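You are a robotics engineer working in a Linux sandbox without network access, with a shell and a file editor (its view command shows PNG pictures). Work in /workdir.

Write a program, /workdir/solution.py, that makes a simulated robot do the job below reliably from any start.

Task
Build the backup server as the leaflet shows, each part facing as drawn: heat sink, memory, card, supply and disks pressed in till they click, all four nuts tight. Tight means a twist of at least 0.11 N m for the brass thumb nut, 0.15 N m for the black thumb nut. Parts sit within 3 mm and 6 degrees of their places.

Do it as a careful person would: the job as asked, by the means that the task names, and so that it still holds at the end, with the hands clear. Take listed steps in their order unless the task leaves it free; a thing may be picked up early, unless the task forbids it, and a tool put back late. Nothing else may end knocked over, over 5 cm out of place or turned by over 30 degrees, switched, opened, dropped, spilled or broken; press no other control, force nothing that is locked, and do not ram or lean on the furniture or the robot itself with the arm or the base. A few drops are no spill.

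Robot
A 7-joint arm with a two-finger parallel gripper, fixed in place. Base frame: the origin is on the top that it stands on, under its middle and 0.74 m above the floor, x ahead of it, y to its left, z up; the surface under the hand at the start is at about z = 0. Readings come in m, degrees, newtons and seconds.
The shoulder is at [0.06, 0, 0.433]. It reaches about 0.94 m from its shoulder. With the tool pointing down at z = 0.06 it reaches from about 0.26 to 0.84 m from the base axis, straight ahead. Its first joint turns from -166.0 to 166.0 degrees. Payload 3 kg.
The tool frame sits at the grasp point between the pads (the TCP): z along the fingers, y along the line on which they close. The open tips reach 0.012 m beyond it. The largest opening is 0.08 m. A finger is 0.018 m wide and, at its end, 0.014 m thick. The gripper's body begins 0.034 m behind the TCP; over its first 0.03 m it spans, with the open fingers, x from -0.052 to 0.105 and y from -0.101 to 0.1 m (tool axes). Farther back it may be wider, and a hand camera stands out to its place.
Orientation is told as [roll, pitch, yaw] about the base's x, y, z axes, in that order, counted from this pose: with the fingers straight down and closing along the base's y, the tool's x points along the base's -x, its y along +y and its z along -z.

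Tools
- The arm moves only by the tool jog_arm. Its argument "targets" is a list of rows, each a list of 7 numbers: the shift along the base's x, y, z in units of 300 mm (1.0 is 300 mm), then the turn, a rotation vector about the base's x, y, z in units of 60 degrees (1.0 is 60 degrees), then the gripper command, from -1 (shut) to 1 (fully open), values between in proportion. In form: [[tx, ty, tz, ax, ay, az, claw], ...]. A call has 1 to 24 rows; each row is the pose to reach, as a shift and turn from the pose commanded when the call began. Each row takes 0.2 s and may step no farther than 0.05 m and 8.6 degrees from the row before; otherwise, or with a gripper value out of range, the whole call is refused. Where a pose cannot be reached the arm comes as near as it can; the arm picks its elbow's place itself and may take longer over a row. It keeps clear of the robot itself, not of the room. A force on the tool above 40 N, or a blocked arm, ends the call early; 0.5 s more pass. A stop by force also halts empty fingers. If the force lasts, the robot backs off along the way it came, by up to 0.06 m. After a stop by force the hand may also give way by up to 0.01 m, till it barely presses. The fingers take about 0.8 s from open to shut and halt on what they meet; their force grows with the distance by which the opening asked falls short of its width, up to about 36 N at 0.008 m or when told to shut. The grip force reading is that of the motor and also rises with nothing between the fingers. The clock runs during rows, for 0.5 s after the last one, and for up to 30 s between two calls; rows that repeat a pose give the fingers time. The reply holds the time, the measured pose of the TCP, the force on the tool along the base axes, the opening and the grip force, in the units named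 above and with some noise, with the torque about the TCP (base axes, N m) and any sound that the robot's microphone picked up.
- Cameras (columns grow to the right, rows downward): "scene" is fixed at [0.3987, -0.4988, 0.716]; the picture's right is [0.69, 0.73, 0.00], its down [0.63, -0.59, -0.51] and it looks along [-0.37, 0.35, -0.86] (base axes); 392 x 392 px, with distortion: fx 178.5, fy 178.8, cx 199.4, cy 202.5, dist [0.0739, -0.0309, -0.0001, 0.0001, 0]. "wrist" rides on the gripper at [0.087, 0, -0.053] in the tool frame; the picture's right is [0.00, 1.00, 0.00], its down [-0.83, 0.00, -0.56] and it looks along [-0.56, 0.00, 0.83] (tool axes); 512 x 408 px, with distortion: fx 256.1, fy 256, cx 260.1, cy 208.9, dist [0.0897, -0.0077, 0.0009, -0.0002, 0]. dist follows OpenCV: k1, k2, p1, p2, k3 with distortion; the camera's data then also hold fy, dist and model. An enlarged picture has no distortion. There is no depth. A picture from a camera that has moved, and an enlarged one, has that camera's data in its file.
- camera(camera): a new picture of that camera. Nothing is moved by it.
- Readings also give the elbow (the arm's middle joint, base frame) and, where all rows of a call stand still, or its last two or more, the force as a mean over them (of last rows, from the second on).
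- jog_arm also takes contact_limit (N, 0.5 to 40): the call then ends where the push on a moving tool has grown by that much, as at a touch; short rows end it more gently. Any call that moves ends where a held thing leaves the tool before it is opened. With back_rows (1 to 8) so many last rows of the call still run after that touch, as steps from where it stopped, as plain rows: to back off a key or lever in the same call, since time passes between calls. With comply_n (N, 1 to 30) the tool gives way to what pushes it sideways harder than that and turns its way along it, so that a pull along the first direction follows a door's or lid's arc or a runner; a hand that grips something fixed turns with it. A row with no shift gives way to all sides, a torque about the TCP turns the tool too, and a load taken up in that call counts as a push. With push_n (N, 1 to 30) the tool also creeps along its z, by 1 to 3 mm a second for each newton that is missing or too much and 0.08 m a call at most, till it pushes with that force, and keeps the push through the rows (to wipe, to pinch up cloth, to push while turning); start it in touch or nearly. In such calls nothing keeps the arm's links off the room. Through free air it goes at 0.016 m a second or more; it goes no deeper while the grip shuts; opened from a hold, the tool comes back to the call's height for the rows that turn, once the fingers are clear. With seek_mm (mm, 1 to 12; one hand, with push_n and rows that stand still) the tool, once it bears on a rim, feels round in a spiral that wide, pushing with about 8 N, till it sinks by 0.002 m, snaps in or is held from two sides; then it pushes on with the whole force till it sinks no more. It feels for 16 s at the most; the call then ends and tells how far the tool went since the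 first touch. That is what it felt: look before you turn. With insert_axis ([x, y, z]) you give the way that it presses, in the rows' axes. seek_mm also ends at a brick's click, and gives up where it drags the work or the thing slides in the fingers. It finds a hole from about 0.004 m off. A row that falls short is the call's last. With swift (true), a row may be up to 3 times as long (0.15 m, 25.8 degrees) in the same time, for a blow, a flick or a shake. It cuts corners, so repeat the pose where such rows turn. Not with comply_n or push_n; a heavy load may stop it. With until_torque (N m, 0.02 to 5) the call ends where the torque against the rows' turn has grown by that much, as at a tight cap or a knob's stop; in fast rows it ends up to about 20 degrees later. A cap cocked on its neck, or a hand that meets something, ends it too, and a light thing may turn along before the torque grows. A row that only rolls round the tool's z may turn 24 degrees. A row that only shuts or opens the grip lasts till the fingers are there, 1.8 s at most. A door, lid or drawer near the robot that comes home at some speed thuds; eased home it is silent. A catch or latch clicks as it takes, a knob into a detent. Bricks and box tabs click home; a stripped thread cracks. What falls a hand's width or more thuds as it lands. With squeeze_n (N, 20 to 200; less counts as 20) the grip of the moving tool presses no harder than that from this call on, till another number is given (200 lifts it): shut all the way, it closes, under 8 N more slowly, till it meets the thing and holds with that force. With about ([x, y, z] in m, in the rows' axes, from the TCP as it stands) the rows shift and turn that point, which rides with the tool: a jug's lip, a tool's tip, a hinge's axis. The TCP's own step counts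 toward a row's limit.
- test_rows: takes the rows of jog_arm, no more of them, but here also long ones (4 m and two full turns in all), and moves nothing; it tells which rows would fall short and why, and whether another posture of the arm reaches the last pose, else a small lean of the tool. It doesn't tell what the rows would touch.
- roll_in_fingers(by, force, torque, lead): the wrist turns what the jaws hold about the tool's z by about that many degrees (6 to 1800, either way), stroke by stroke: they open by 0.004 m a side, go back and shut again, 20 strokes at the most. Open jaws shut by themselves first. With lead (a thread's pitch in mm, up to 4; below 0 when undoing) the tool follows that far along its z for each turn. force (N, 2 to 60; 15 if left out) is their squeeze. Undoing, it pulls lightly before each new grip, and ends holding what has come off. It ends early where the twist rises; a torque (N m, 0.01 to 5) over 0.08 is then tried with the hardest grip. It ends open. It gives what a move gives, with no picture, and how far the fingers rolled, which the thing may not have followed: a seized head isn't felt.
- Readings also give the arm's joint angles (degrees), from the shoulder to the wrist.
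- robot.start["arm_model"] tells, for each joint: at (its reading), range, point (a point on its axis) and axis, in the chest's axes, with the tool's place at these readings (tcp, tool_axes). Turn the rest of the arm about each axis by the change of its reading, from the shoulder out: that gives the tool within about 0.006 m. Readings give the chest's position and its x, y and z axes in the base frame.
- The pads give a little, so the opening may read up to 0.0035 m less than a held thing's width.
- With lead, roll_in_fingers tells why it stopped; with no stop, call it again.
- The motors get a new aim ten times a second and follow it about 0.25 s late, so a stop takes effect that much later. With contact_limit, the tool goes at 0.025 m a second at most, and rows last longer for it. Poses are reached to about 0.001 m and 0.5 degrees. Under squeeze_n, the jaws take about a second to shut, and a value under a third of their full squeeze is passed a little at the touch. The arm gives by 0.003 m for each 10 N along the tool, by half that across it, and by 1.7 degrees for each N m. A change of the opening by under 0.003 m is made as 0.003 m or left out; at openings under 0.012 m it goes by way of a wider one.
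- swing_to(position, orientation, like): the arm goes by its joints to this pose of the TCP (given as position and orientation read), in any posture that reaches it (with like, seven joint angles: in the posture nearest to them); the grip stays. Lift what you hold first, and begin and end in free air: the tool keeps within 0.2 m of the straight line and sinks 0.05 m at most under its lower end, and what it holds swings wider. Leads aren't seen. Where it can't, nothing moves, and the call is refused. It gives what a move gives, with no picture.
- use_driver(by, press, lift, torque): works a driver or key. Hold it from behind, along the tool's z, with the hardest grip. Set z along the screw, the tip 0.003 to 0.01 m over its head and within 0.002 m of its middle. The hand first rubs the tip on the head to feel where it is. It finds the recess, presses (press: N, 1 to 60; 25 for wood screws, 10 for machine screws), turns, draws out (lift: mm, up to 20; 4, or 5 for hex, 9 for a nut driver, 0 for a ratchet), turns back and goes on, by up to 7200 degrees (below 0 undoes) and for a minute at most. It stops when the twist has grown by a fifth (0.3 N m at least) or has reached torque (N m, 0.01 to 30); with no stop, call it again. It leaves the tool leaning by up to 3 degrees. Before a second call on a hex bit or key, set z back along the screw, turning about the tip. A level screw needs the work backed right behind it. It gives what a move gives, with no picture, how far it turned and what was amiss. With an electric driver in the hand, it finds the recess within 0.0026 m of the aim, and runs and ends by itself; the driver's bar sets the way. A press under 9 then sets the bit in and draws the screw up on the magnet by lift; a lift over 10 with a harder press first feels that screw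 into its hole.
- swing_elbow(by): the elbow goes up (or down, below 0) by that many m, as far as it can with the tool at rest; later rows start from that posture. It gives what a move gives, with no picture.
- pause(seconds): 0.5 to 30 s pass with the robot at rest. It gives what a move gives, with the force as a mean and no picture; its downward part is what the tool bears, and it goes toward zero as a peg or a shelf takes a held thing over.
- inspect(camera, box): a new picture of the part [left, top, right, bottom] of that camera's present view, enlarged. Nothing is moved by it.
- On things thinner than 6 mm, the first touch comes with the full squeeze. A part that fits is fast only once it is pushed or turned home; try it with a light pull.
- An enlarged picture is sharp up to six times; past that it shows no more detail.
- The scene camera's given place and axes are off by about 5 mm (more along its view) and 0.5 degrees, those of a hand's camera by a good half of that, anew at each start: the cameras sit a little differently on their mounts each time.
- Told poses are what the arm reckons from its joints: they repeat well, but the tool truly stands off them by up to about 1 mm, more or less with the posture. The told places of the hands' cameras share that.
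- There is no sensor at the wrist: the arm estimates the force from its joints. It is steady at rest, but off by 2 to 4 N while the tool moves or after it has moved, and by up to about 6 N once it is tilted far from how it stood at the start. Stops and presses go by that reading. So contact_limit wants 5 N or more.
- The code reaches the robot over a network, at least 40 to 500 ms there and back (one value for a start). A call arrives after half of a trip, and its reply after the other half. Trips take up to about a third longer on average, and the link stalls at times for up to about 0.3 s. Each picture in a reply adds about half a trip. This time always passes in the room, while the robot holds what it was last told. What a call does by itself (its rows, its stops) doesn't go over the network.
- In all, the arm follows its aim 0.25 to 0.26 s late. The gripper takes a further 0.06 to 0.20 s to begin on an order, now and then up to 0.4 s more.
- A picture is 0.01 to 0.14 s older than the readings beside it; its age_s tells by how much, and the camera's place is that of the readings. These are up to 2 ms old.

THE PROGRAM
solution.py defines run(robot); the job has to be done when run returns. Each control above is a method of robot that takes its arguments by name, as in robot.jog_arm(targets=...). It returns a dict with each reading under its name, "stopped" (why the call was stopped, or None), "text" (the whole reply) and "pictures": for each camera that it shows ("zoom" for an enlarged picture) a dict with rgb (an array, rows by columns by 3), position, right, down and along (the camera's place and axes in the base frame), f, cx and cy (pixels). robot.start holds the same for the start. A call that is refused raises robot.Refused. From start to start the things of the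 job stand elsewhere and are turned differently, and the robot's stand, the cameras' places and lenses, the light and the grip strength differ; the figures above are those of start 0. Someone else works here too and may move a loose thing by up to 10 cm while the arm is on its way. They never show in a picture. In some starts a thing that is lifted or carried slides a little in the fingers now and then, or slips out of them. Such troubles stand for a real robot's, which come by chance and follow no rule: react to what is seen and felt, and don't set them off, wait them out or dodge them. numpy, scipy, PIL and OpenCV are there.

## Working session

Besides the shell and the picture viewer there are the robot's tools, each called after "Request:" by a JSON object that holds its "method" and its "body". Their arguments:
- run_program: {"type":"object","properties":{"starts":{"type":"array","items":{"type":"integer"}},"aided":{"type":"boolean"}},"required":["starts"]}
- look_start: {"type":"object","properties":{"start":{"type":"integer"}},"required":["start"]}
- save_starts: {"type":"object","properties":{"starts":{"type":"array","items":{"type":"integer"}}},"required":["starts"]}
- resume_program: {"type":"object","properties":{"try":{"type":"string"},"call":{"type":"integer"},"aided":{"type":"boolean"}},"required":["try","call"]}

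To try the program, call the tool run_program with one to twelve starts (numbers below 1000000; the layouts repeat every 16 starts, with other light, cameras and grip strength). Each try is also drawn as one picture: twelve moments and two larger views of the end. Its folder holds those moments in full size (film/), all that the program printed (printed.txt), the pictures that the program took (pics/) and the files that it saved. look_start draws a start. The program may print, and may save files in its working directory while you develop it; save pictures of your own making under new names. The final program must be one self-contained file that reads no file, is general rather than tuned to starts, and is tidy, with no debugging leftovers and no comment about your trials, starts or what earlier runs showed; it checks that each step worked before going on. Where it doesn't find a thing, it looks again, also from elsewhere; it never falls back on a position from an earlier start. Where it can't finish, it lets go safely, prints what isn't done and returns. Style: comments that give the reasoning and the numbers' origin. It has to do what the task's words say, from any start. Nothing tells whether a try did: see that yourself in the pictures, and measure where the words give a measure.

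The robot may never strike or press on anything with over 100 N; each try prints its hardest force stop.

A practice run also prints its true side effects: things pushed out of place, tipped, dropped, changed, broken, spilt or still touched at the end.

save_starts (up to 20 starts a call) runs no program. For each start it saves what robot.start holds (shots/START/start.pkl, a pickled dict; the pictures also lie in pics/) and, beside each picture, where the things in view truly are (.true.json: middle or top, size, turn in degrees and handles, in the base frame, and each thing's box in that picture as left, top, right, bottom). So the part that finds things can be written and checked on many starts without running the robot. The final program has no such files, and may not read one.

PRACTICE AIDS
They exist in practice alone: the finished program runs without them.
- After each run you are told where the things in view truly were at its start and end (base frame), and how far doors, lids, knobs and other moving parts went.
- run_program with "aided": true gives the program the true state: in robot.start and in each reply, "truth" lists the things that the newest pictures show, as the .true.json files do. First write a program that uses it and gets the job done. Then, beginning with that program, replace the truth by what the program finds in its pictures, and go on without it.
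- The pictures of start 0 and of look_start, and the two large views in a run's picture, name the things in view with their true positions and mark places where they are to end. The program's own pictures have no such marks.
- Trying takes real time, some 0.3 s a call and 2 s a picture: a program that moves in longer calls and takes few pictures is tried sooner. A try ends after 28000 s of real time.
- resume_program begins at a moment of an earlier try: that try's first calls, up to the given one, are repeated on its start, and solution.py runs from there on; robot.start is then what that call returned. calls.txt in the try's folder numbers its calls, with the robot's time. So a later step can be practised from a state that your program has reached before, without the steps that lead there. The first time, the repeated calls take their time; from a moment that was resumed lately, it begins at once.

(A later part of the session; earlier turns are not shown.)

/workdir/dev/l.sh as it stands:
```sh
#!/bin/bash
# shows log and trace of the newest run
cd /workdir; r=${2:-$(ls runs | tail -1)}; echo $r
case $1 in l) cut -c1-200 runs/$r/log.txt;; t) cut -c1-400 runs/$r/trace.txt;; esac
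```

```bash
cd /workdir; dev/l.sh l 026_start3 | grep -v "settle" | awk '!/^     *[0-9]/ || /stopped/' | sed -n '30,140p' | cut -c1-150
```

```text
choose mainboard 5.67 cost 0.20 width 22.00 8
  refresh v041 [0.7, 0.25] [352.39 341.89   8.11] -88.56 0.14
  flat 0.70 [352.4 341.9   8.1] -88.54 0.01
pick mainboard off plan [ 1.16 -0.39 -0.48] [0.08 0.12 0.02]
  gripped 21.60 [-0.07 -0.07 -0.  ]
  load v042 0.68 0.68 [ 0.19 -0.17  0.06] [-0.11 -0.02 -0.06]
  base v043 0.22 [ 1.26 -0.57 -0.06] [-0.01  0.05 -0.11]
  lowered [-0.11 -0.51  0.2 ] [-0.5  1.4  0.4]
  seated v044 0.69 [0.76 0.16 0.32] [0.08 0.17 0.31]
  base v045 0.23 [ 0.02 -0.07 -0.01] [0.02 0.01 0.02]
== checkpoint 0 107 cpu 14.09
choose brass thumb nut 5.27 cost 0.00 width 17.50 72
  refresh v046 [0.73] [196.21 233.4    8.45] -1.84 0.16
  flat 0.73 [196.21 233.31   8.35] -1.87 0.01
pick brass thumb nut off plan [ 1.33  0.07 -1.95] [ 0.69 -0.17 -1.2 ]
  gripped 16.60 [ 0.08 -0.51  0.45]
  load v047 0.80 0.81 [ 0.25 -0.26  0.31] [ 0.39  0.6  -0.02]
  base v048 0.22 [0.98 0.04 0.99] [ 0.2  -0.13 -0.16]
  lowered [-0.14  0.36  4.08] [1.3 1.3 1.2]
  seated v049 0.75 [-0.48 -0.42 -0.59] [-0.07  0.04  0.32]
turning 2.19 cost 0.00 room 20
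    2214 15 -0.18 [-0.8  1.4  0.3] 16.60 stopped in row 5: the torque grew by the
    2226 12 -0.15 [-0.8  0.6  1. ] 16.40 stopped in row 5: the torque grew by the
    2239 13 -0.15 [-1.7  1.1  0.3] 16.40 stopped in row 6: the torque grew by the
    2253 13 -0.22 [-0.2  0.5  0.7] 16.40 stopped in row 5: the torque grew by the
  tight v051 0.76 [-0.16 -0.9  -0.46] turned 2252.60 of 1983.25
== checkpoint 1 317 cpu 18.46
choose brass thumb nut 4.76 cost 1.17 width 17.50 192
  refresh v052 [0.73] [196.1  183.     8.17] 0.64 0.26
  flat 0.73 [196.11 182.94   8.13] 0.65 0.03
pick brass thumb nut off plan [-0.23 -0.63 -2.53] [-0.08 -0.35  0.27]
  gripped 17.00 [ 0.75  0.12 -0.49]
  load v053 0.80 0.81 [1.16 0.08 0.27] [0.38 0.33 0.07]
  base v054 0.54 [-1.05 -0.75 -0.3 ] [-0.08  0.25  0.18]
  lowered [0.34 0.25 5.09] [1.9 0.6 2.1]
  seated v055 0.75 [-0.02  0.49  0.19] [-0.12  0.09  0.18]
turning 2.98 cost 0.00 room 60
    2186 25 -0.11 [ 0.7  0.9 -0.1] 16.60 stopped in row 6: the torque grew by the
    2212 25 -0.20 [0.3 0.7 1. ] 16.60 stopped in row 7: the torque grew by the
    2238 27 -0.09 [0.8 0.6 0.6] 16.60 stopped in row 7: the torque grew by the
    2267 29 -0.04 [1.3 0.5 0.5] 16.60 stopped in row 8: the torque grew by the
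    2297 29 -0.10 [ 0.8  0.3 -0.3] 16.60 stopped in row 8: the torque grew by the
    2329 32 0.03 [-0.5 -0.4  2.2] 16.60 stopped in row 8: the torque grew by the
    2360 31 -0.01 [0.5 1.3 2.1] 16.60 stopped in row 8: the torque grew by the
    2391 31 0.07 [ 1.3  0.8 -0.4] 16.60 stopped in row 8: the torque grew by the
    2419 28 -0.27 [ 1.2 -0.6 -1.1] 16.60 stopped in row 8: the torque grew by the
    2421 2 -0.03 [0.1 2.4 2.4] 16.80 stopped in row 3: the torque grew by the
    2425 3 0.04 [0.3 1.  1.8] 17.00 stopped in row 4: the torque grew by the
    2427 2 -0.17 [ 0.5  1.  -0.5] 17.00 stopped in row 3: the torque grew by the
  tight v057 0.77 [-0.67  0.15  0.57] turned 2427.09 of 2334.22
== checkpoint 2 442 cpu 21.59
choose processor 3.55 cost 0.65 width 33.80 140
  refresh v058 [0.09] [187.75 367.33   5.32] 1.43 1.79
TROUBLE 447 the processor is no longer where it was
swing [   7.   42.   48.  145.  -85.   30. -140.] [152.86970365661028, -207.13029634338972, 152.86970365661028, -207.13029634338972, 152.8697036566102
  v063 processor 0.87 0.80 [195. 369.  20.] 1 3
choose processor 3.88 cost 0.45 width 33.80 144
  refresh v064 [0.65] [194.81 368.08  14.38] 1.16 1.45
  flat 0.66 [196.55 368.45  16.42] 1.53 0.01
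pick processor off plan [ 0.42 -0.58 -0.46] [ 1.42 -2.68  0.03]
  gripped 0.00 [0.26 0.35 0.78]
TROUBLE 479 the fingers did not close on the processor
choose processor 3.74 cost 0.45 width 33.80 152
  refresh v065 [0.2] [199.11 363.73  18.94] 2.09 2.09
TROUBLE 485 the processor is no longer where it was
  v070 processor 0.80 0.60 [198. 350.  14.] 4 4
choose processor 3.71 cost 0.65 width 33.80 136
  refresh v071 [0.16] [197.63 350.71  14.95] 6.90 9.35
TROUBLE 501 the processor is no longer where it was
  v076 processor 0.79 0.64 [197. 350.  16.] 5 4
choose processor 3.75 cost 0.65 width 33.80 152
  refresh v077 [0.15] [197.83 350.96  14.68] 7.06 5.76
TROUBLE 516 the processor is no longer where it was
```

```bash
cd /workdir && dev/l.sh l 026_start9 | grep -v "settle" | cut -c1-150 | tail -42; grep -n "stopped" runs/026_start3/trace.txt | grep -v "as much as was asked\|torque grew" | cut -c1-420
```

```text
  v035 memory module 0.70 0.67 [360. 195.  24.] 90 4
  v036 memory module 0.60 0.51 [362. 207.  25.] 90 4
  v037 memory module 0.55 0.75 [311. 198.  21.] 90 0
  v038 processor 0.77 0.71 [159. 364.  18.] 0 0
  v039 brass thumb nut 0.79 0.61 [157. 229.  22.] 0 0
  v040 black thumb nut 0.49 0.16 [ 93. 213.  12.] -96 97
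  v045 brass thumb nut 0.68 0.69 [ 53. 321.   8.] 76 93
  v054 black thumb nut 0.69 0.48 [428. 181.  11.] 95 92
  v055 black thumb nut 0.67 0.47 [432. 181.  10.] 96 92
  v056 black thumb nut 0.67 0.48 [423. 180.  20.] 96 92
  v057 black thumb nut 0.59 0.35 [422. 180.  11.] 88 88
  v066 black thumb nut 0.48 0.29 [109. -81.   3.] 0 3
  v075 black thumb nut 0.83 0.77 [  96. -429.   19.] 1 1
  v076 black thumb nut 0.66 0.44 [  38. -775.   15.] -25 90
  v077 black thumb nut 0.52 0.34 [  41. -767.   23.] 165 89
  v078 black thumb nut 0.47 0.26 [  40. -412.   14.] 0 3
  v079 black thumb nut 0.65 0.42 [  37. -780.   17.] -8 90
  v080 black thumb nut 0.51 0.24 [  40. -770.   23.] -36 90
  v089 black thumb nut 0.60 0.52 [101. 274.  12.] -8 104
  v090 black thumb nut 0.57 0.50 [ 91. 270.  17.] -1 76
  v091 black thumb nut 0.46 0.18 [ 97. 287.  12.] -21 95
  v092 black thumb nut 0.45 0.24 [ 95. 268.  12.] -18 101
== checkpoint s 147 cpu 21.75
choose mainboard 5.21 cost 0.20 width 22.00 16
  refresh v097 [0.67, 0.23] [315.92 334.29   8.64] -89.66 0.32
  flat 0.65 [315.84 334.23   8.52] -89.73 0.02
pick mainboard off plan [ 0.86  0.02 -0.23] [0.09 0.2  0.08]
  gripped 21.30 [0.15 0.2  0.49]
  load v098 0.69 0.69 [-0.41 -0.1   0.18] [ 0.22 -0.14  0.07]
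  base v099 0.22 [1.25 0.04 0.38] [ 0.03 -0.09 -0.08]
  lowered [ 0.59 -0.32 -0.1 ] [ 1.  -1.6 -0.7]
  seated v100 0.67 [0.64 0.94 0.11] [-0.19  0.01 -0.02]
  base v101 0.22 [ 0.19 -0.52 -0.19] [-0.16 -0.03  0.05]
== checkpoint 0 174 cpu 22.98
choose brass thumb nut 2.84 cost 2.72 width 17.50 1152
  refresh v102 [0.7] [ 57.12 331.52   8.92] 33.70 90.37
  flat 0.70 [ 57.08 331.45   8.76] 76.02 90.02
pick brass thumb nut off plan [1.73 0.18 1.23] [-2.51  0.64  0.41]
  gripped 16.70 [-0.36  0.44 -0.25]
  load v103 0.74 0.75 [-0.54 -0.21 -0.41] [-0.44  0.25 -0.13]
  lowered [-0.12  0.13  0.55] [ 2.  -1.1  0.4]
TROUBLE 194 no grip suits the brass thumb nut
478:478 jog_arm 2 {} t 944.7 [196.8 368.8  34. ] [0.0, 0.1, -178.5] F [0.3, 0.9, -0.8] T [-0.12, -0.12, 0.0] w 0.0 25.9  | mean force: [-1.11, 1.4, 2.76] / roll: [290.0, -160.0] / stops so far: 1, the hardest at 40 N / stopped in row 1: the force on the tool passed its limit at 40 N (the readings are from after the stop); the commanded pose is now the measured one
```

```bash
cd /workdir && ls && wc -l src/*.py dev/*.py
```

```text
dev
pics
runs
shots
solution.py
src
start0
   126 src/10_geometry.py
   343 src/20_arm.py
   436 src/30_vision.py
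   136 src/40_parts.py
   270 src/45_scene.py
   234 src/50_handling.py
   205 src/60_building.py
    17 dev/b_board.py
     6 dev/b_board2.py
    28 dev/b_ch.py
    25 dev/b_ch2.py
     7 dev/b_ch3.py
    37 dev/b_parts.py
    44 dev/base.py
    68 dev/bundle.py
    37 dev/colstat.py
    55 dev/debug.py
    99 dev/explore.py
    16 dev/full.py
    21 dev/geo.py
    30 dev/kin.py
    55 dev/lib.py
    16 dev/mont.py
    20 dev/ortho.py
    11 dev/p1.py
    15 dev/p2.py
    10 dev/p3.py
     4 dev/p_survey.py
     8 dev/show.py
    16 dev/survey_world.py
    16 dev/t_cal.py
    22 dev/t_leaf.py
    20 dev/t_search.py
    12 dev/t_survey.py
  2465 total
```

```bash
cd /workdir && cat src/10_geometry.py src/20_arm.py
```

```text
import itertools
import math
import re

import cv2
import numpy as np
from scipy.optimize import least_squares
from scipy.spatial.transform import Rotation

# Lengths are in metres and angles in degrees; part drawings are in millimetres.
MM = 0.001
X, Y, Z = np.eye(3)
SIDES = (1, -1)


class Trouble(Exception):
    """A step did not work out; the caller may try again."""


def rot(axis, degrees):
    """Rotation matrices about x, y or z (axis 0, 1 or 2) for any array of angles."""
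    angle = np.radians(np.asarray(degrees, float))
    i, j = (axis + 1) % 3, (axis + 2) % 3
    R = np.zeros(angle.shape + (3, 3))
    R[..., axis, axis] = 1
    R[..., i, i] = R[..., j, j] = np.cos(angle)
    R[..., j, i] = np.sin(angle)
    R[..., i, j] = -np.sin(angle)
    return R


def turn_by(rotation_vector):
    return Rotation.from_rotvec(rotation_vector, degrees=True).as_matrix()


def turn_between(first, second):
    """The rotation vector, in the outer frame, that takes one orientation to another."""
    return Rotation.from_matrix(second @ first.T).as_rotvec(degrees=True)


def wrap(degrees, period=360):
    return (degrees + period / 2) % period - period / 2


def norm(v):
    return np.linalg.norm(v, axis=-1)


def unit(v):
    return v / np.maximum(norm(v), 1e-12)[..., None]


class Pose:
    """A rigid placement; `@` chains poses or places points."""

    def __init__(self, t=(0, 0, 0), R=np.eye(3)):
        self.t, self.R = np.array(t, float), np.array(R, float)

    def __matmul__(self, other):
        if isinstance(other, Pose):
            return Pose(self.t + self.R @ other.t, self.R @ other.R)
        return np.asarray(other) @ self.R.T + self.t

    @property
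    def inv(self):
        return Pose(-self.R.T @ self.t, self.R.T)

    @property
    def yaw(self):
        return math.degrees(math.atan2(self.R[1, 0], self.R[0, 0]))

    @property
    def tilt(self):
        return math.degrees(math.acos(np.clip(self.R[2, 2], -1, 1)))

    def shifted(self, by):
        return Pose(self.t + by, self.R)

    def towards(self, other, share):
        return Pose(self.t + share * (other.t - self.t), turn_by(share * turn_between(self.R, other.R)) @ self.R)


def at(x, y, z, yaw=0):
    """A pose given in millimetres."""
    return Pose(np.array([x, y, z]) * MM, rot(2, yaw))


class Boxes:
    """Oriented boxes: centres, axes (as columns) and half sizes."""

    def __init__(self, centres, axes, halves):
        self.centres, self.axes, self.halves = centres, axes, halves

    @staticmethod
    def of(spans):
        """From rows of (x0, x1, y0, y1, z0, z1) in millimetres."""
        spans = np.array(spans, float).reshape(-1, 3, 2) * MM
        return Boxes(spans.mean(2), np.tile(np.eye(3), (len(spans), 1, 1)), abs(spans[..., 1] - spans[..., 0]) / 2)

    @staticmethod
    def join(sets):
        sets = list(sets) + [Boxes.of([])]
        return Boxes(*(np.concatenate([getattr(s, name) for s in sets]) for name in ("centres", "axes", "halves")))

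    def placed(self, pose):
        return Boxes(pose @ self.centres, pose.R @ self.axes, self.halves)

    def gaps(self, origins, turns, others, far=0.04):
        """For each placement of these boxes, a lower bound (at most `far`) on their distance to the others."""
        centres = origins[:, None] + np.einsum("nij,mj->nmi", turns, self.centres)
        local = np.einsum("kji,nmkj->nmki", others.axes, centres[:, :, None] - others.centres, optimize=True)
        rough = norm(np.maximum(abs(local) - others.halves, 0)) - norm(self.halves)[:, None]
        n, m, k = np.nonzero(rough < far)
        # Separating-axis test in the frame of the other box: six face normals and nine edge pairs.
        mine = others.axes[k].transpose(0, 2, 1) @ turns[n] @ self.axes[m]
        edges = mine.transpose(0, 2, 1)
        crossed = np.cross(np.eye(3)[None, :, None], edges[:, None]).reshape(-1, 9, 3)
        crossed = np.where(norm(crossed)[..., None] > 1e-3, unit(crossed), X)
        normals = np.concatenate([np.broadcast_to(np.eye(3), edges.shape), edges, crossed], 1)
        apart = (abs(normals @ local[n, m, k][..., None]) - abs(normals) @ others.halves[k][..., None]
                 - abs(normals @ mine) @ self.halves[m][..., None])
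        result = np.full(len(origins), far)
        np.minimum.at(result, n, apart[..., 0].max(1))
        return result


# ---------------------------------------------------------------------------------------------------------------------
# The arm: kinematics, clearance and motion
# ---------------------------------------------------------------------------------------------------------------------

# Link offsets and joint ranges as robot.start["arm_model"] gives them, reduced to the all-zero posture.
SHOULDER = np.array([0.06, 0, 0.433])
UPPER_ARM = np.array([0.0825, 0, 0.316])
FOREARM = np.array([-0.0825, 0, 0.384])
WRIST_TO_TCP = np.array([-0.088, 0, 0.207])
JOINT_RANGE = np.array([[-164, 164], [-99, 99], [-164, 164], [6, 174], [-164, 164], [-33, 179], [-209, 119]], float)
DOWN = np.diag([-1.0, 1, -1])  # the tool's axes at orientation [0, 0, 0]
FULL_OPENING = 0.08

# Outlines, from the data sheet and pictures of the robot. Tool frame: palm (two steps), box on its back, camera,
# camera strut, flange, handle, cable plug.
HAND = Boxes.of([(-21, 21, -102, 102, -55, -34), (-29, 29, -103, 103, -100, -55), (-53, -20, -19, 19, -73, -34),
                 (74, 111, -15, 15, -80, -46), (25, 80, -6, 6, -97, -65), (-45, 45, -45, 45, -160, -100),
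                 (0, 75, -80, 0, -138, -102), (-35, 0, 0, 112, -118, -78)])
WRIST = Boxes.of([(-135, 50, -60, 60, -55, 55)])  # in the frame after joint 6
LOWER_FOREARM = Boxes.of([(-55, 55, -125, 125, -200, 55)])  # in the frame after joint 5
# The mounting plate overhangs the table; on it stand the foot and the column. The arm itself keeps about 10 mm off
# them, which these sizes include.
PLATE = Boxes.of([(-300, 148, -146, 216, 52, 108)])
COLUMN_RADIUS, COLUMN_HEIGHTS = 0.078, (0.10, 0.50)
SWING_MARGIN = 0.024  # swing_to keeps this much farther off them than jog_arm does


def fingers(opening):
    """Pad and two steps of the slanted shank of each finger, in the tool frame."""
    half = opening / MM / 2
    steps = [(9, 0, 14, -9, 12), (9.5, 6, 22, -22, -9), (10.5, 14, 27, -34, -22)]
    return Boxes.of([(-x, x, side * (half + y0), side * (half + y1), z0, z1)
                     for side in (1, -1) for x, y0, y1, z0, z1 in steps])


def tool_turn(yaw, lean=0):
    """Tool axes for a yaw, leaning about the closing line; a positive lean raises the camera."""
    return rot(2, yaw) @ rot(1, lean) @ DOWN


def forward(q):
    """TCP, tool axes, wrist centre and the axes after joints 5 and 6, for an array of postures."""
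    upper = rot(2, q[..., 0]) @ rot(1, q[..., 1]) @ rot(2, q[..., 2])
    fore = upper @ rot(1, q[..., 3])
    wrist = SHOULDER + upper @ UPPER_ARM + fore @ FOREARM
    fifth = fore @ rot(2, q[..., 4])
    sixth = fifth @ rot(1, q[..., 5])
    return wrist + sixth @ WRIST_TO_TCP, sixth @ rot(2, q[..., 6]), wrist, fifth, sixth


def postures(pose, step=3.0):
    """All postures that reach a pose: joint 7 is swept, the rest follows in closed form."""
    q7 = np.arange(*JOINT_RANGE[6], step)
    sixth = pose.R @ rot(2, -q7)
    to_shoulder = SHOULDER - pose.t + sixth @ WRIST_TO_TCP
    a, b = norm(UPPER_ARM), norm(FOREARM)
    found = []
    with np.errstate(invalid="ignore"):
        q4 = np.degrees(np.arccos((norm(to_shoulder) ** 2 - a * a - b * b) / (2 * a * b))
                        + math.atan2(UPPER_ARM[0], UPPER_ARM[2]) - math.atan2(FOREARM[0], FOREARM[2]))
        from_fore = -(FOREARM + rot(1, -q4) @ UPPER_ARM)
        from_sixth = np.einsum("nji,nj->ni", sixth, to_shoulder)
        spread = np.arccos(from_fore[:, 2] / np.hypot(from_sixth[:, 0], from_sixth[:, 2]))
        for wrist_side in (1, -1):
            q6 = wrap(np.degrees(wrist_side * spread - np.arctan2(from_sixth[:, 0], from_sixth[:, 2])))
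            v = np.einsum("nij,nj->ni", rot(1, q6), from_sixth)
            q5 = wrap(np.degrees(np.arctan2(from_fore[:, 1], from_fore[:, 0]) - np.arctan2(v[:, 1], v[:, 0])))
            upper = sixth @ rot(1, -q6) @ rot(2, -q5) @ rot(1, -q4)
            for s in (1, -1):
                q1, q2, q3 = np.degrees([np.arctan2(s * upper[:, 1, 2], s * upper[:, 0, 2]),
                                         s * np.arccos(np.clip(upper[:, 2, 2], -1, 1)),
                                         np.arctan2(s * upper[:, 2, 1], -s * upper[:, 2, 0])])
                found.append(np.stack([q1, q2, q3, q4, q5, q6, q7], 1))
        found = np.concatenate(found)
        return found[joint_room(found) > 0.5]


def joint_room(q):
    return np.minimum(q - JOINT_RANGE[:, 0], JOINT_RANGE[:, 1] - q).min(-1)


def body_gaps(boxes, origins, turns):
    """Distance of tool-frame boxes from the robot's own plate and column."""
    gaps = boxes.gaps(origins, turns, PLATE)
    axis = np.c_[np.tile(SHOULDER[:2], (17, 1)), np.linspace(*COLUMN_HEIGHTS, 17)]
    local = np.einsum("nji,nkj->nki", turns, axis - origins[:, None])
    local = np.einsum("mji,nkmj->nkmi", boxes.axes, local[:, :, None] - boxes.centres)
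    return np.minimum(gaps, norm(np.maximum(abs(local) - boxes.halves, 0)).min((1, 2)) - COLUMN_RADIUS)


def stack(poses):
    return np.array([p.t for p in poses]), np.array([p.R for p in poses])


def line(first, last, spacing=0.01):
    count = 2 + int(max(norm(last.t - first.t) / spacing, norm(turn_between(first.R, last.R)) / 7))
    return [first.towards(last, share) for share in np.linspace(0, 1, count)]


class Clearance:
    """How much room the arm has among given obstacles, with a given opening and load (tool frame)."""

    def __init__(self, obstacles, opening, load=None):
        self.obstacles = obstacles
        self.moving = Boxes.join([HAND, fingers(opening)] + ([] if load is None else [load]))

    def to_things(self, poses):
        return self.moving.gaps(*stack(poses), self.obstacles).min()

    def to_body(self, poses):
        return body_gaps(self.moving, *stack(poses)).min()

    def is_open(self, pose):
        """Whether a swing can begin or end here."""
        return self.to_things([pose]) > 0.028 and self.to_body([pose]) > SWING_MARGIN + 0.004

    def of_links(self, q):
        _, _, wrist, fifth, sixth = forward(q)
        return np.minimum.reduce([WRIST.gaps(wrist, sixth, self.obstacles), body_gaps(WRIST, wrist, sixth) + 0.01,
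                                  LOWER_FOREARM.gaps(wrist, fifth, self.obstacles)])

    def of_postures(self, q):
        tcp, turns = forward(q)[:2]
        return np.minimum.reduce([self.moving.gaps(tcp, turns, self.obstacles), self.of_links(q),
                                  4 * (body_gaps(self.moving, tcp, turns) - SWING_MARGIN) + 0.01])


def posture_choices(poses, near):
    """Postures for the first pose, best first, from which the following poses can be reached in the same manner."""
    start = postures(poses[0])
    room = joint_room(start)
    for pose in poses[1:]:
        later = postures(pose)
        if not len(start) or not len(later):
            return start[:0], room[:0]
        # Joints 1 and 3 trade off freely while the upper arm is upright, so the wrist and elbow tell the manner.
        change = abs(start[:, None, 3:] - later[None, :, 3:]).max(2)
        change = np.maximum(change, abs(start[:, None, :3] - later[None, :, :3]).max(2) / 3)
        room = np.minimum(room, np.where(change < 35, joint_room(later)[None] - change / 20, -1).max(1))
    cost = (-12 * np.minimum(room, 12) + 0.25 * abs(start - near).max(1) + 2 * np.maximum(abs(start[:, 1]) - 50, 0)
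            + 0.3 * abs(start[:, 2]))
    order = np.argsort(cost)
    order = order[room[order] > 0]
    return start[order], room[order]


def joint_line(first, last, spacing=2.5):
    return np.linspace(first, last, 2 + int(abs(last - first).max() / spacing))


def plan_path(start, goal, clearance, random):
    """Corner postures of a clear path in joint space, or None. Wide berths are tried first."""
    ends = np.array([start, goal])
    end_tcp, end_turns = forward(ends)[:2]
    end_gaps = clearance.of_postures(ends)
    least_down = min(0.7, -end_turns[:, 2, 2].max() - 0.1)  # the tool stays within 45 degrees of pointing down

    def clear(q, berth):
        tcp, turns = forward(q)[:2]
        # An end may itself lie closer to something; the berth asked for grows with the distance from it.
        wanted = np.minimum(berth, (end_gaps - 0.002 + 0.15 * norm(tcp[:, None] - end_tcp)).min(1))
        return (-turns[:, 2, 2]).min() > least_down and (clearance.of_postures(q) >= wanted).all()

    def free(a, b, berth):
        q = joint_line(a, b)
        return clear(q[::4], berth) and clear(q, berth)

    def sample():
        q = start + (goal - start) * random.uniform(-0.1, 1.1)
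        q += random.normal(0, 1, 7) * [15, 12, 15, 10, 20, 15, 25] * random.uniform(0.3, 2) - [0, 8, 0, 4, 0, 0, 0]
        return np.clip(q, JOINT_RANGE[:, 0] + 3, JOINT_RANGE[:, 1] - 3)

    for berth, rounds in ((0.03, 120), (0.018, 250), (0.010, 400)):
        if free(start, goal, berth):
            return [goal]
        trees = [[start]], [[goal]]  # each entry is the path from that end to a node
        for _ in range(rounds):
            q = sample()
            if not clear(q[None], berth):
                continue
            links = []
            for tree in trees:
                nearest = sorted(tree, key=lambda path: norm(path[-1] - q) + 10 * len(path))[:2]
                links.append(next((path for path in nearest if free(path[-1], q, berth)), None))
                if links[-1]:
                    tree.append(links[-1] + [q])
            if all(links):
                path, corners = links[0] + [q] + links[1][::-1], []
                while len(path) > 1:
                    skip = next(i for i in range(len(path) - 1, 0, -1) if i == 1 or free(path[0], path[i], berth))
                    path = path[skip:]
                    corners.append(path[0])
                return corners
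    return None


def routes(first, last):
    """Ways for the tool round the robot from one pose to another: ever higher and wider, and turning either way."""
    offsets = [pose.t - SHOULDER for pose in (first, last)]
    bearings, radii = np.array([(math.degrees(math.atan2(v[1], v[0])), norm(v[:2])) for v in offsets]).T
    short = wrap(Pose(R=last.R @ first.R.T).yaw)
    for lift, bulge in sorted(itertools.product((0, 0.03, 0.07, 0.12), (0, 0.04, 0.09)), key=sum):
        level = max(first.t[2], last.t[2]) + lift
        for turn in (short, short - math.copysign(360, short)):
            lean = turn_between(first.R, rot(2, -turn) @ last.R)
            yield turn, [Pose(SHOULDER * X + level * Z + rot(2, np.interp(s, (0, 1), bearings)) @ X
                              * (np.interp(s, (0, 1), radii) + bulge * math.sin(math.pi * s)),
                              rot(2, s * turn) @ turn_by(s * lean) @ first.R) for s in np.linspace(0, 1, 9)] + [last]


def through(corners, spacing):
    """Poses along the straight lines between corners, less the first."""
    return [pose for a, b in zip(corners, corners[1:]) for pose in line(a, b, spacing)[1:]]


class Arm:
    """The robot's controls, with the commanded pose kept track of."""

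    def __init__(self, robot):
        self.robot = robot
        self.random = np.random.default_rng(0)
        self.opening = FULL_OPENING  # as commanded
        self.heard = ""
        self.note(robot.start)
        self.aim = self.pose

    def note(self, reply):
        self.reply = reply
        self.pose = Pose(reply["position"], Rotation.from_euler("xyz", reply["orientation"], degrees=True).as_matrix() @ DOWN)
        self.q = np.array(reply["joint angles"])
        self.width = reply["width"]
        self.force = np.array(reply.get("mean force", reply["ft_force"]))
        self.heard += "".join(re.findall("heard:.*", reply["text"]))
        return reply

    def rows(self, poses):
        claw = 2 * self.opening / FULL_OPENING - 1
        return [[*map(float, (p.t - self.aim.t) / 0.3), *map(float, turn_between(self.aim.R, p.R) / 60), float(claw)]
                for p in poses]

    def run_rows(self, poses, **options):
        """One jog_arm call through these poses; returns why it stopped early, or None."""
        reply = self.note(self.robot.jog_arm(targets=self.rows(poses), **options))
        stopped = reply["stopped"] or ("out of reach" if "out of reach" in reply["text"] else None)
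        self.aim = self.pose if stopped or "push_n" in options else poses[-1]
        return stopped

    def follow(self, corners, step=0.02, **options):
        """Goes along straight lines; returns why it stopped early, or None."""
        poses = through([self.aim] + list(corners), step) + [corners[-1]]
        for first in range(0, len(poses), 24):
            stopped = self.run_rows(poses[first:first + 24], **options)
            if stopped:
                return stopped
        return None

    def shift(self, by, **options):
        return self.follow([self.aim.shifted(by)], **options)

    def go(self, *corners, step=0.02):
        """Moves through free air, where any stop is trouble."""
        stopped = self.follow(corners, step)
        if stopped:
            raise Trouble("the arm stopped on its way: " + stopped)

    def settle(self, goal, point=0 * Z):
        """Goes to a nearby pose, with a point of the tool's frame right on its place.

        The joints stick and slip, so the arm stops up to 1 mm off its aim; but its readings tell by how much.
        """
        aim = goal
        for gain in (0.7, 0.5, 0.5, 0.4, 0.4, 0.4):
            self.go(aim, step=0.008)
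            miss = goal @ point - self.pose @ point
            LOG("    settle", miss / MM, turn_between(self.pose.R, goal.R))
            if norm(miss[:2]) < 0.55 * MM and abs(miss[2]) < 1 * MM:
                break
            aim = aim.shifted(gain * miss)

    def can_follow(self, corners):
        return "fall short" not in self.robot.test_rows(targets=self.rows(corners))["text"]

    def set_opening(self, opening):
        self.opening = opening
        self.run_rows([self.aim] * 2)

    def swing(self, goal_q):
        """Follows the straight line in joint space, in stretches short enough for swing_to to take them directly."""
        q, stretch = joint_line(self.q, goal_q)[1:], 12
        while len(q):
            end = q[:stretch][-1]
            tcp, turn = forward(end)[:2]
            orientation = Rotation.from_matrix(turn @ DOWN).as_euler("xyz", degrees=True)
            try:
                reply = self.note(self.robot.swing_to(position=tcp.tolist(), orientation=orientation.tolist(), like=end.tolist()))
            except self.robot.Refused:
                if stretch == 1:
                    return False
                stretch //= 2
                continue
            self.aim = self.pose if reply["stopped"] else Pose(tcp, turn)
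            if reply["stopped"]:
                raise Trouble("the arm stopped on its way: " + reply["stopped"])
            q = q[stretch:]
        return True

    def is_well_placed(self, last, clearance):
        """Whether the present posture, carried on to this pose, keeps the links off things and the joints off their ends."""
        q = postures(last)
        if not len(q):
            return False
        nearest = q[np.argmin(abs(q - self.q) @ [0.3, 0.3, 0.3, 0.3, 1, 0.3, 1])][None]
        return clearance.of_links(nearest)[0] > 0.008 and joint_room(self.q) > 0.5

    def travel(self, poses, clearance):
        """Goes to the first pose through free air, in a posture that can go on through the others."""
        berth = min(0.025, clearance.to_things([self.aim, poses[0]]) - 0.002)
        failed = []
        for turn, route in routes(self.aim, poses[0]):
            way = through([self.aim] + route, 0.02)
            if failed.count(turn) < 3 and clearance.to_things(way) > berth and clearance.to_body(way) > 0.008:
                if self.can_follow(route + poses[1:]):
                    self.go(*route, step=0.04)
                    if self.is_well_placed(poses[-1], clearance):
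                        return
                    break
                failed.append(turn)
        # The arm does not get there in its present manner, so it changes its posture on the way.
        LOG("swing", self.q.round(), failed)
        choices = posture_choices(poses, self.q)[0]
        if len(choices):
            choices = choices[clearance.of_links(choices) > 0.012]
        for _ in range(4):
            if not len(choices):
                break
            goal = choices[0]
            choices = choices[abs(choices - goal)[:, 4:].max(1) > 12]
            corners = plan_path(self.q, goal, clearance, self.random)
            if corners and all(self.swing(corner) for corner in corners) and self.can_follow(poses):
                return
        raise Trouble("found no clear way to " + np.array2string(poses[0].t, precision=3))
```

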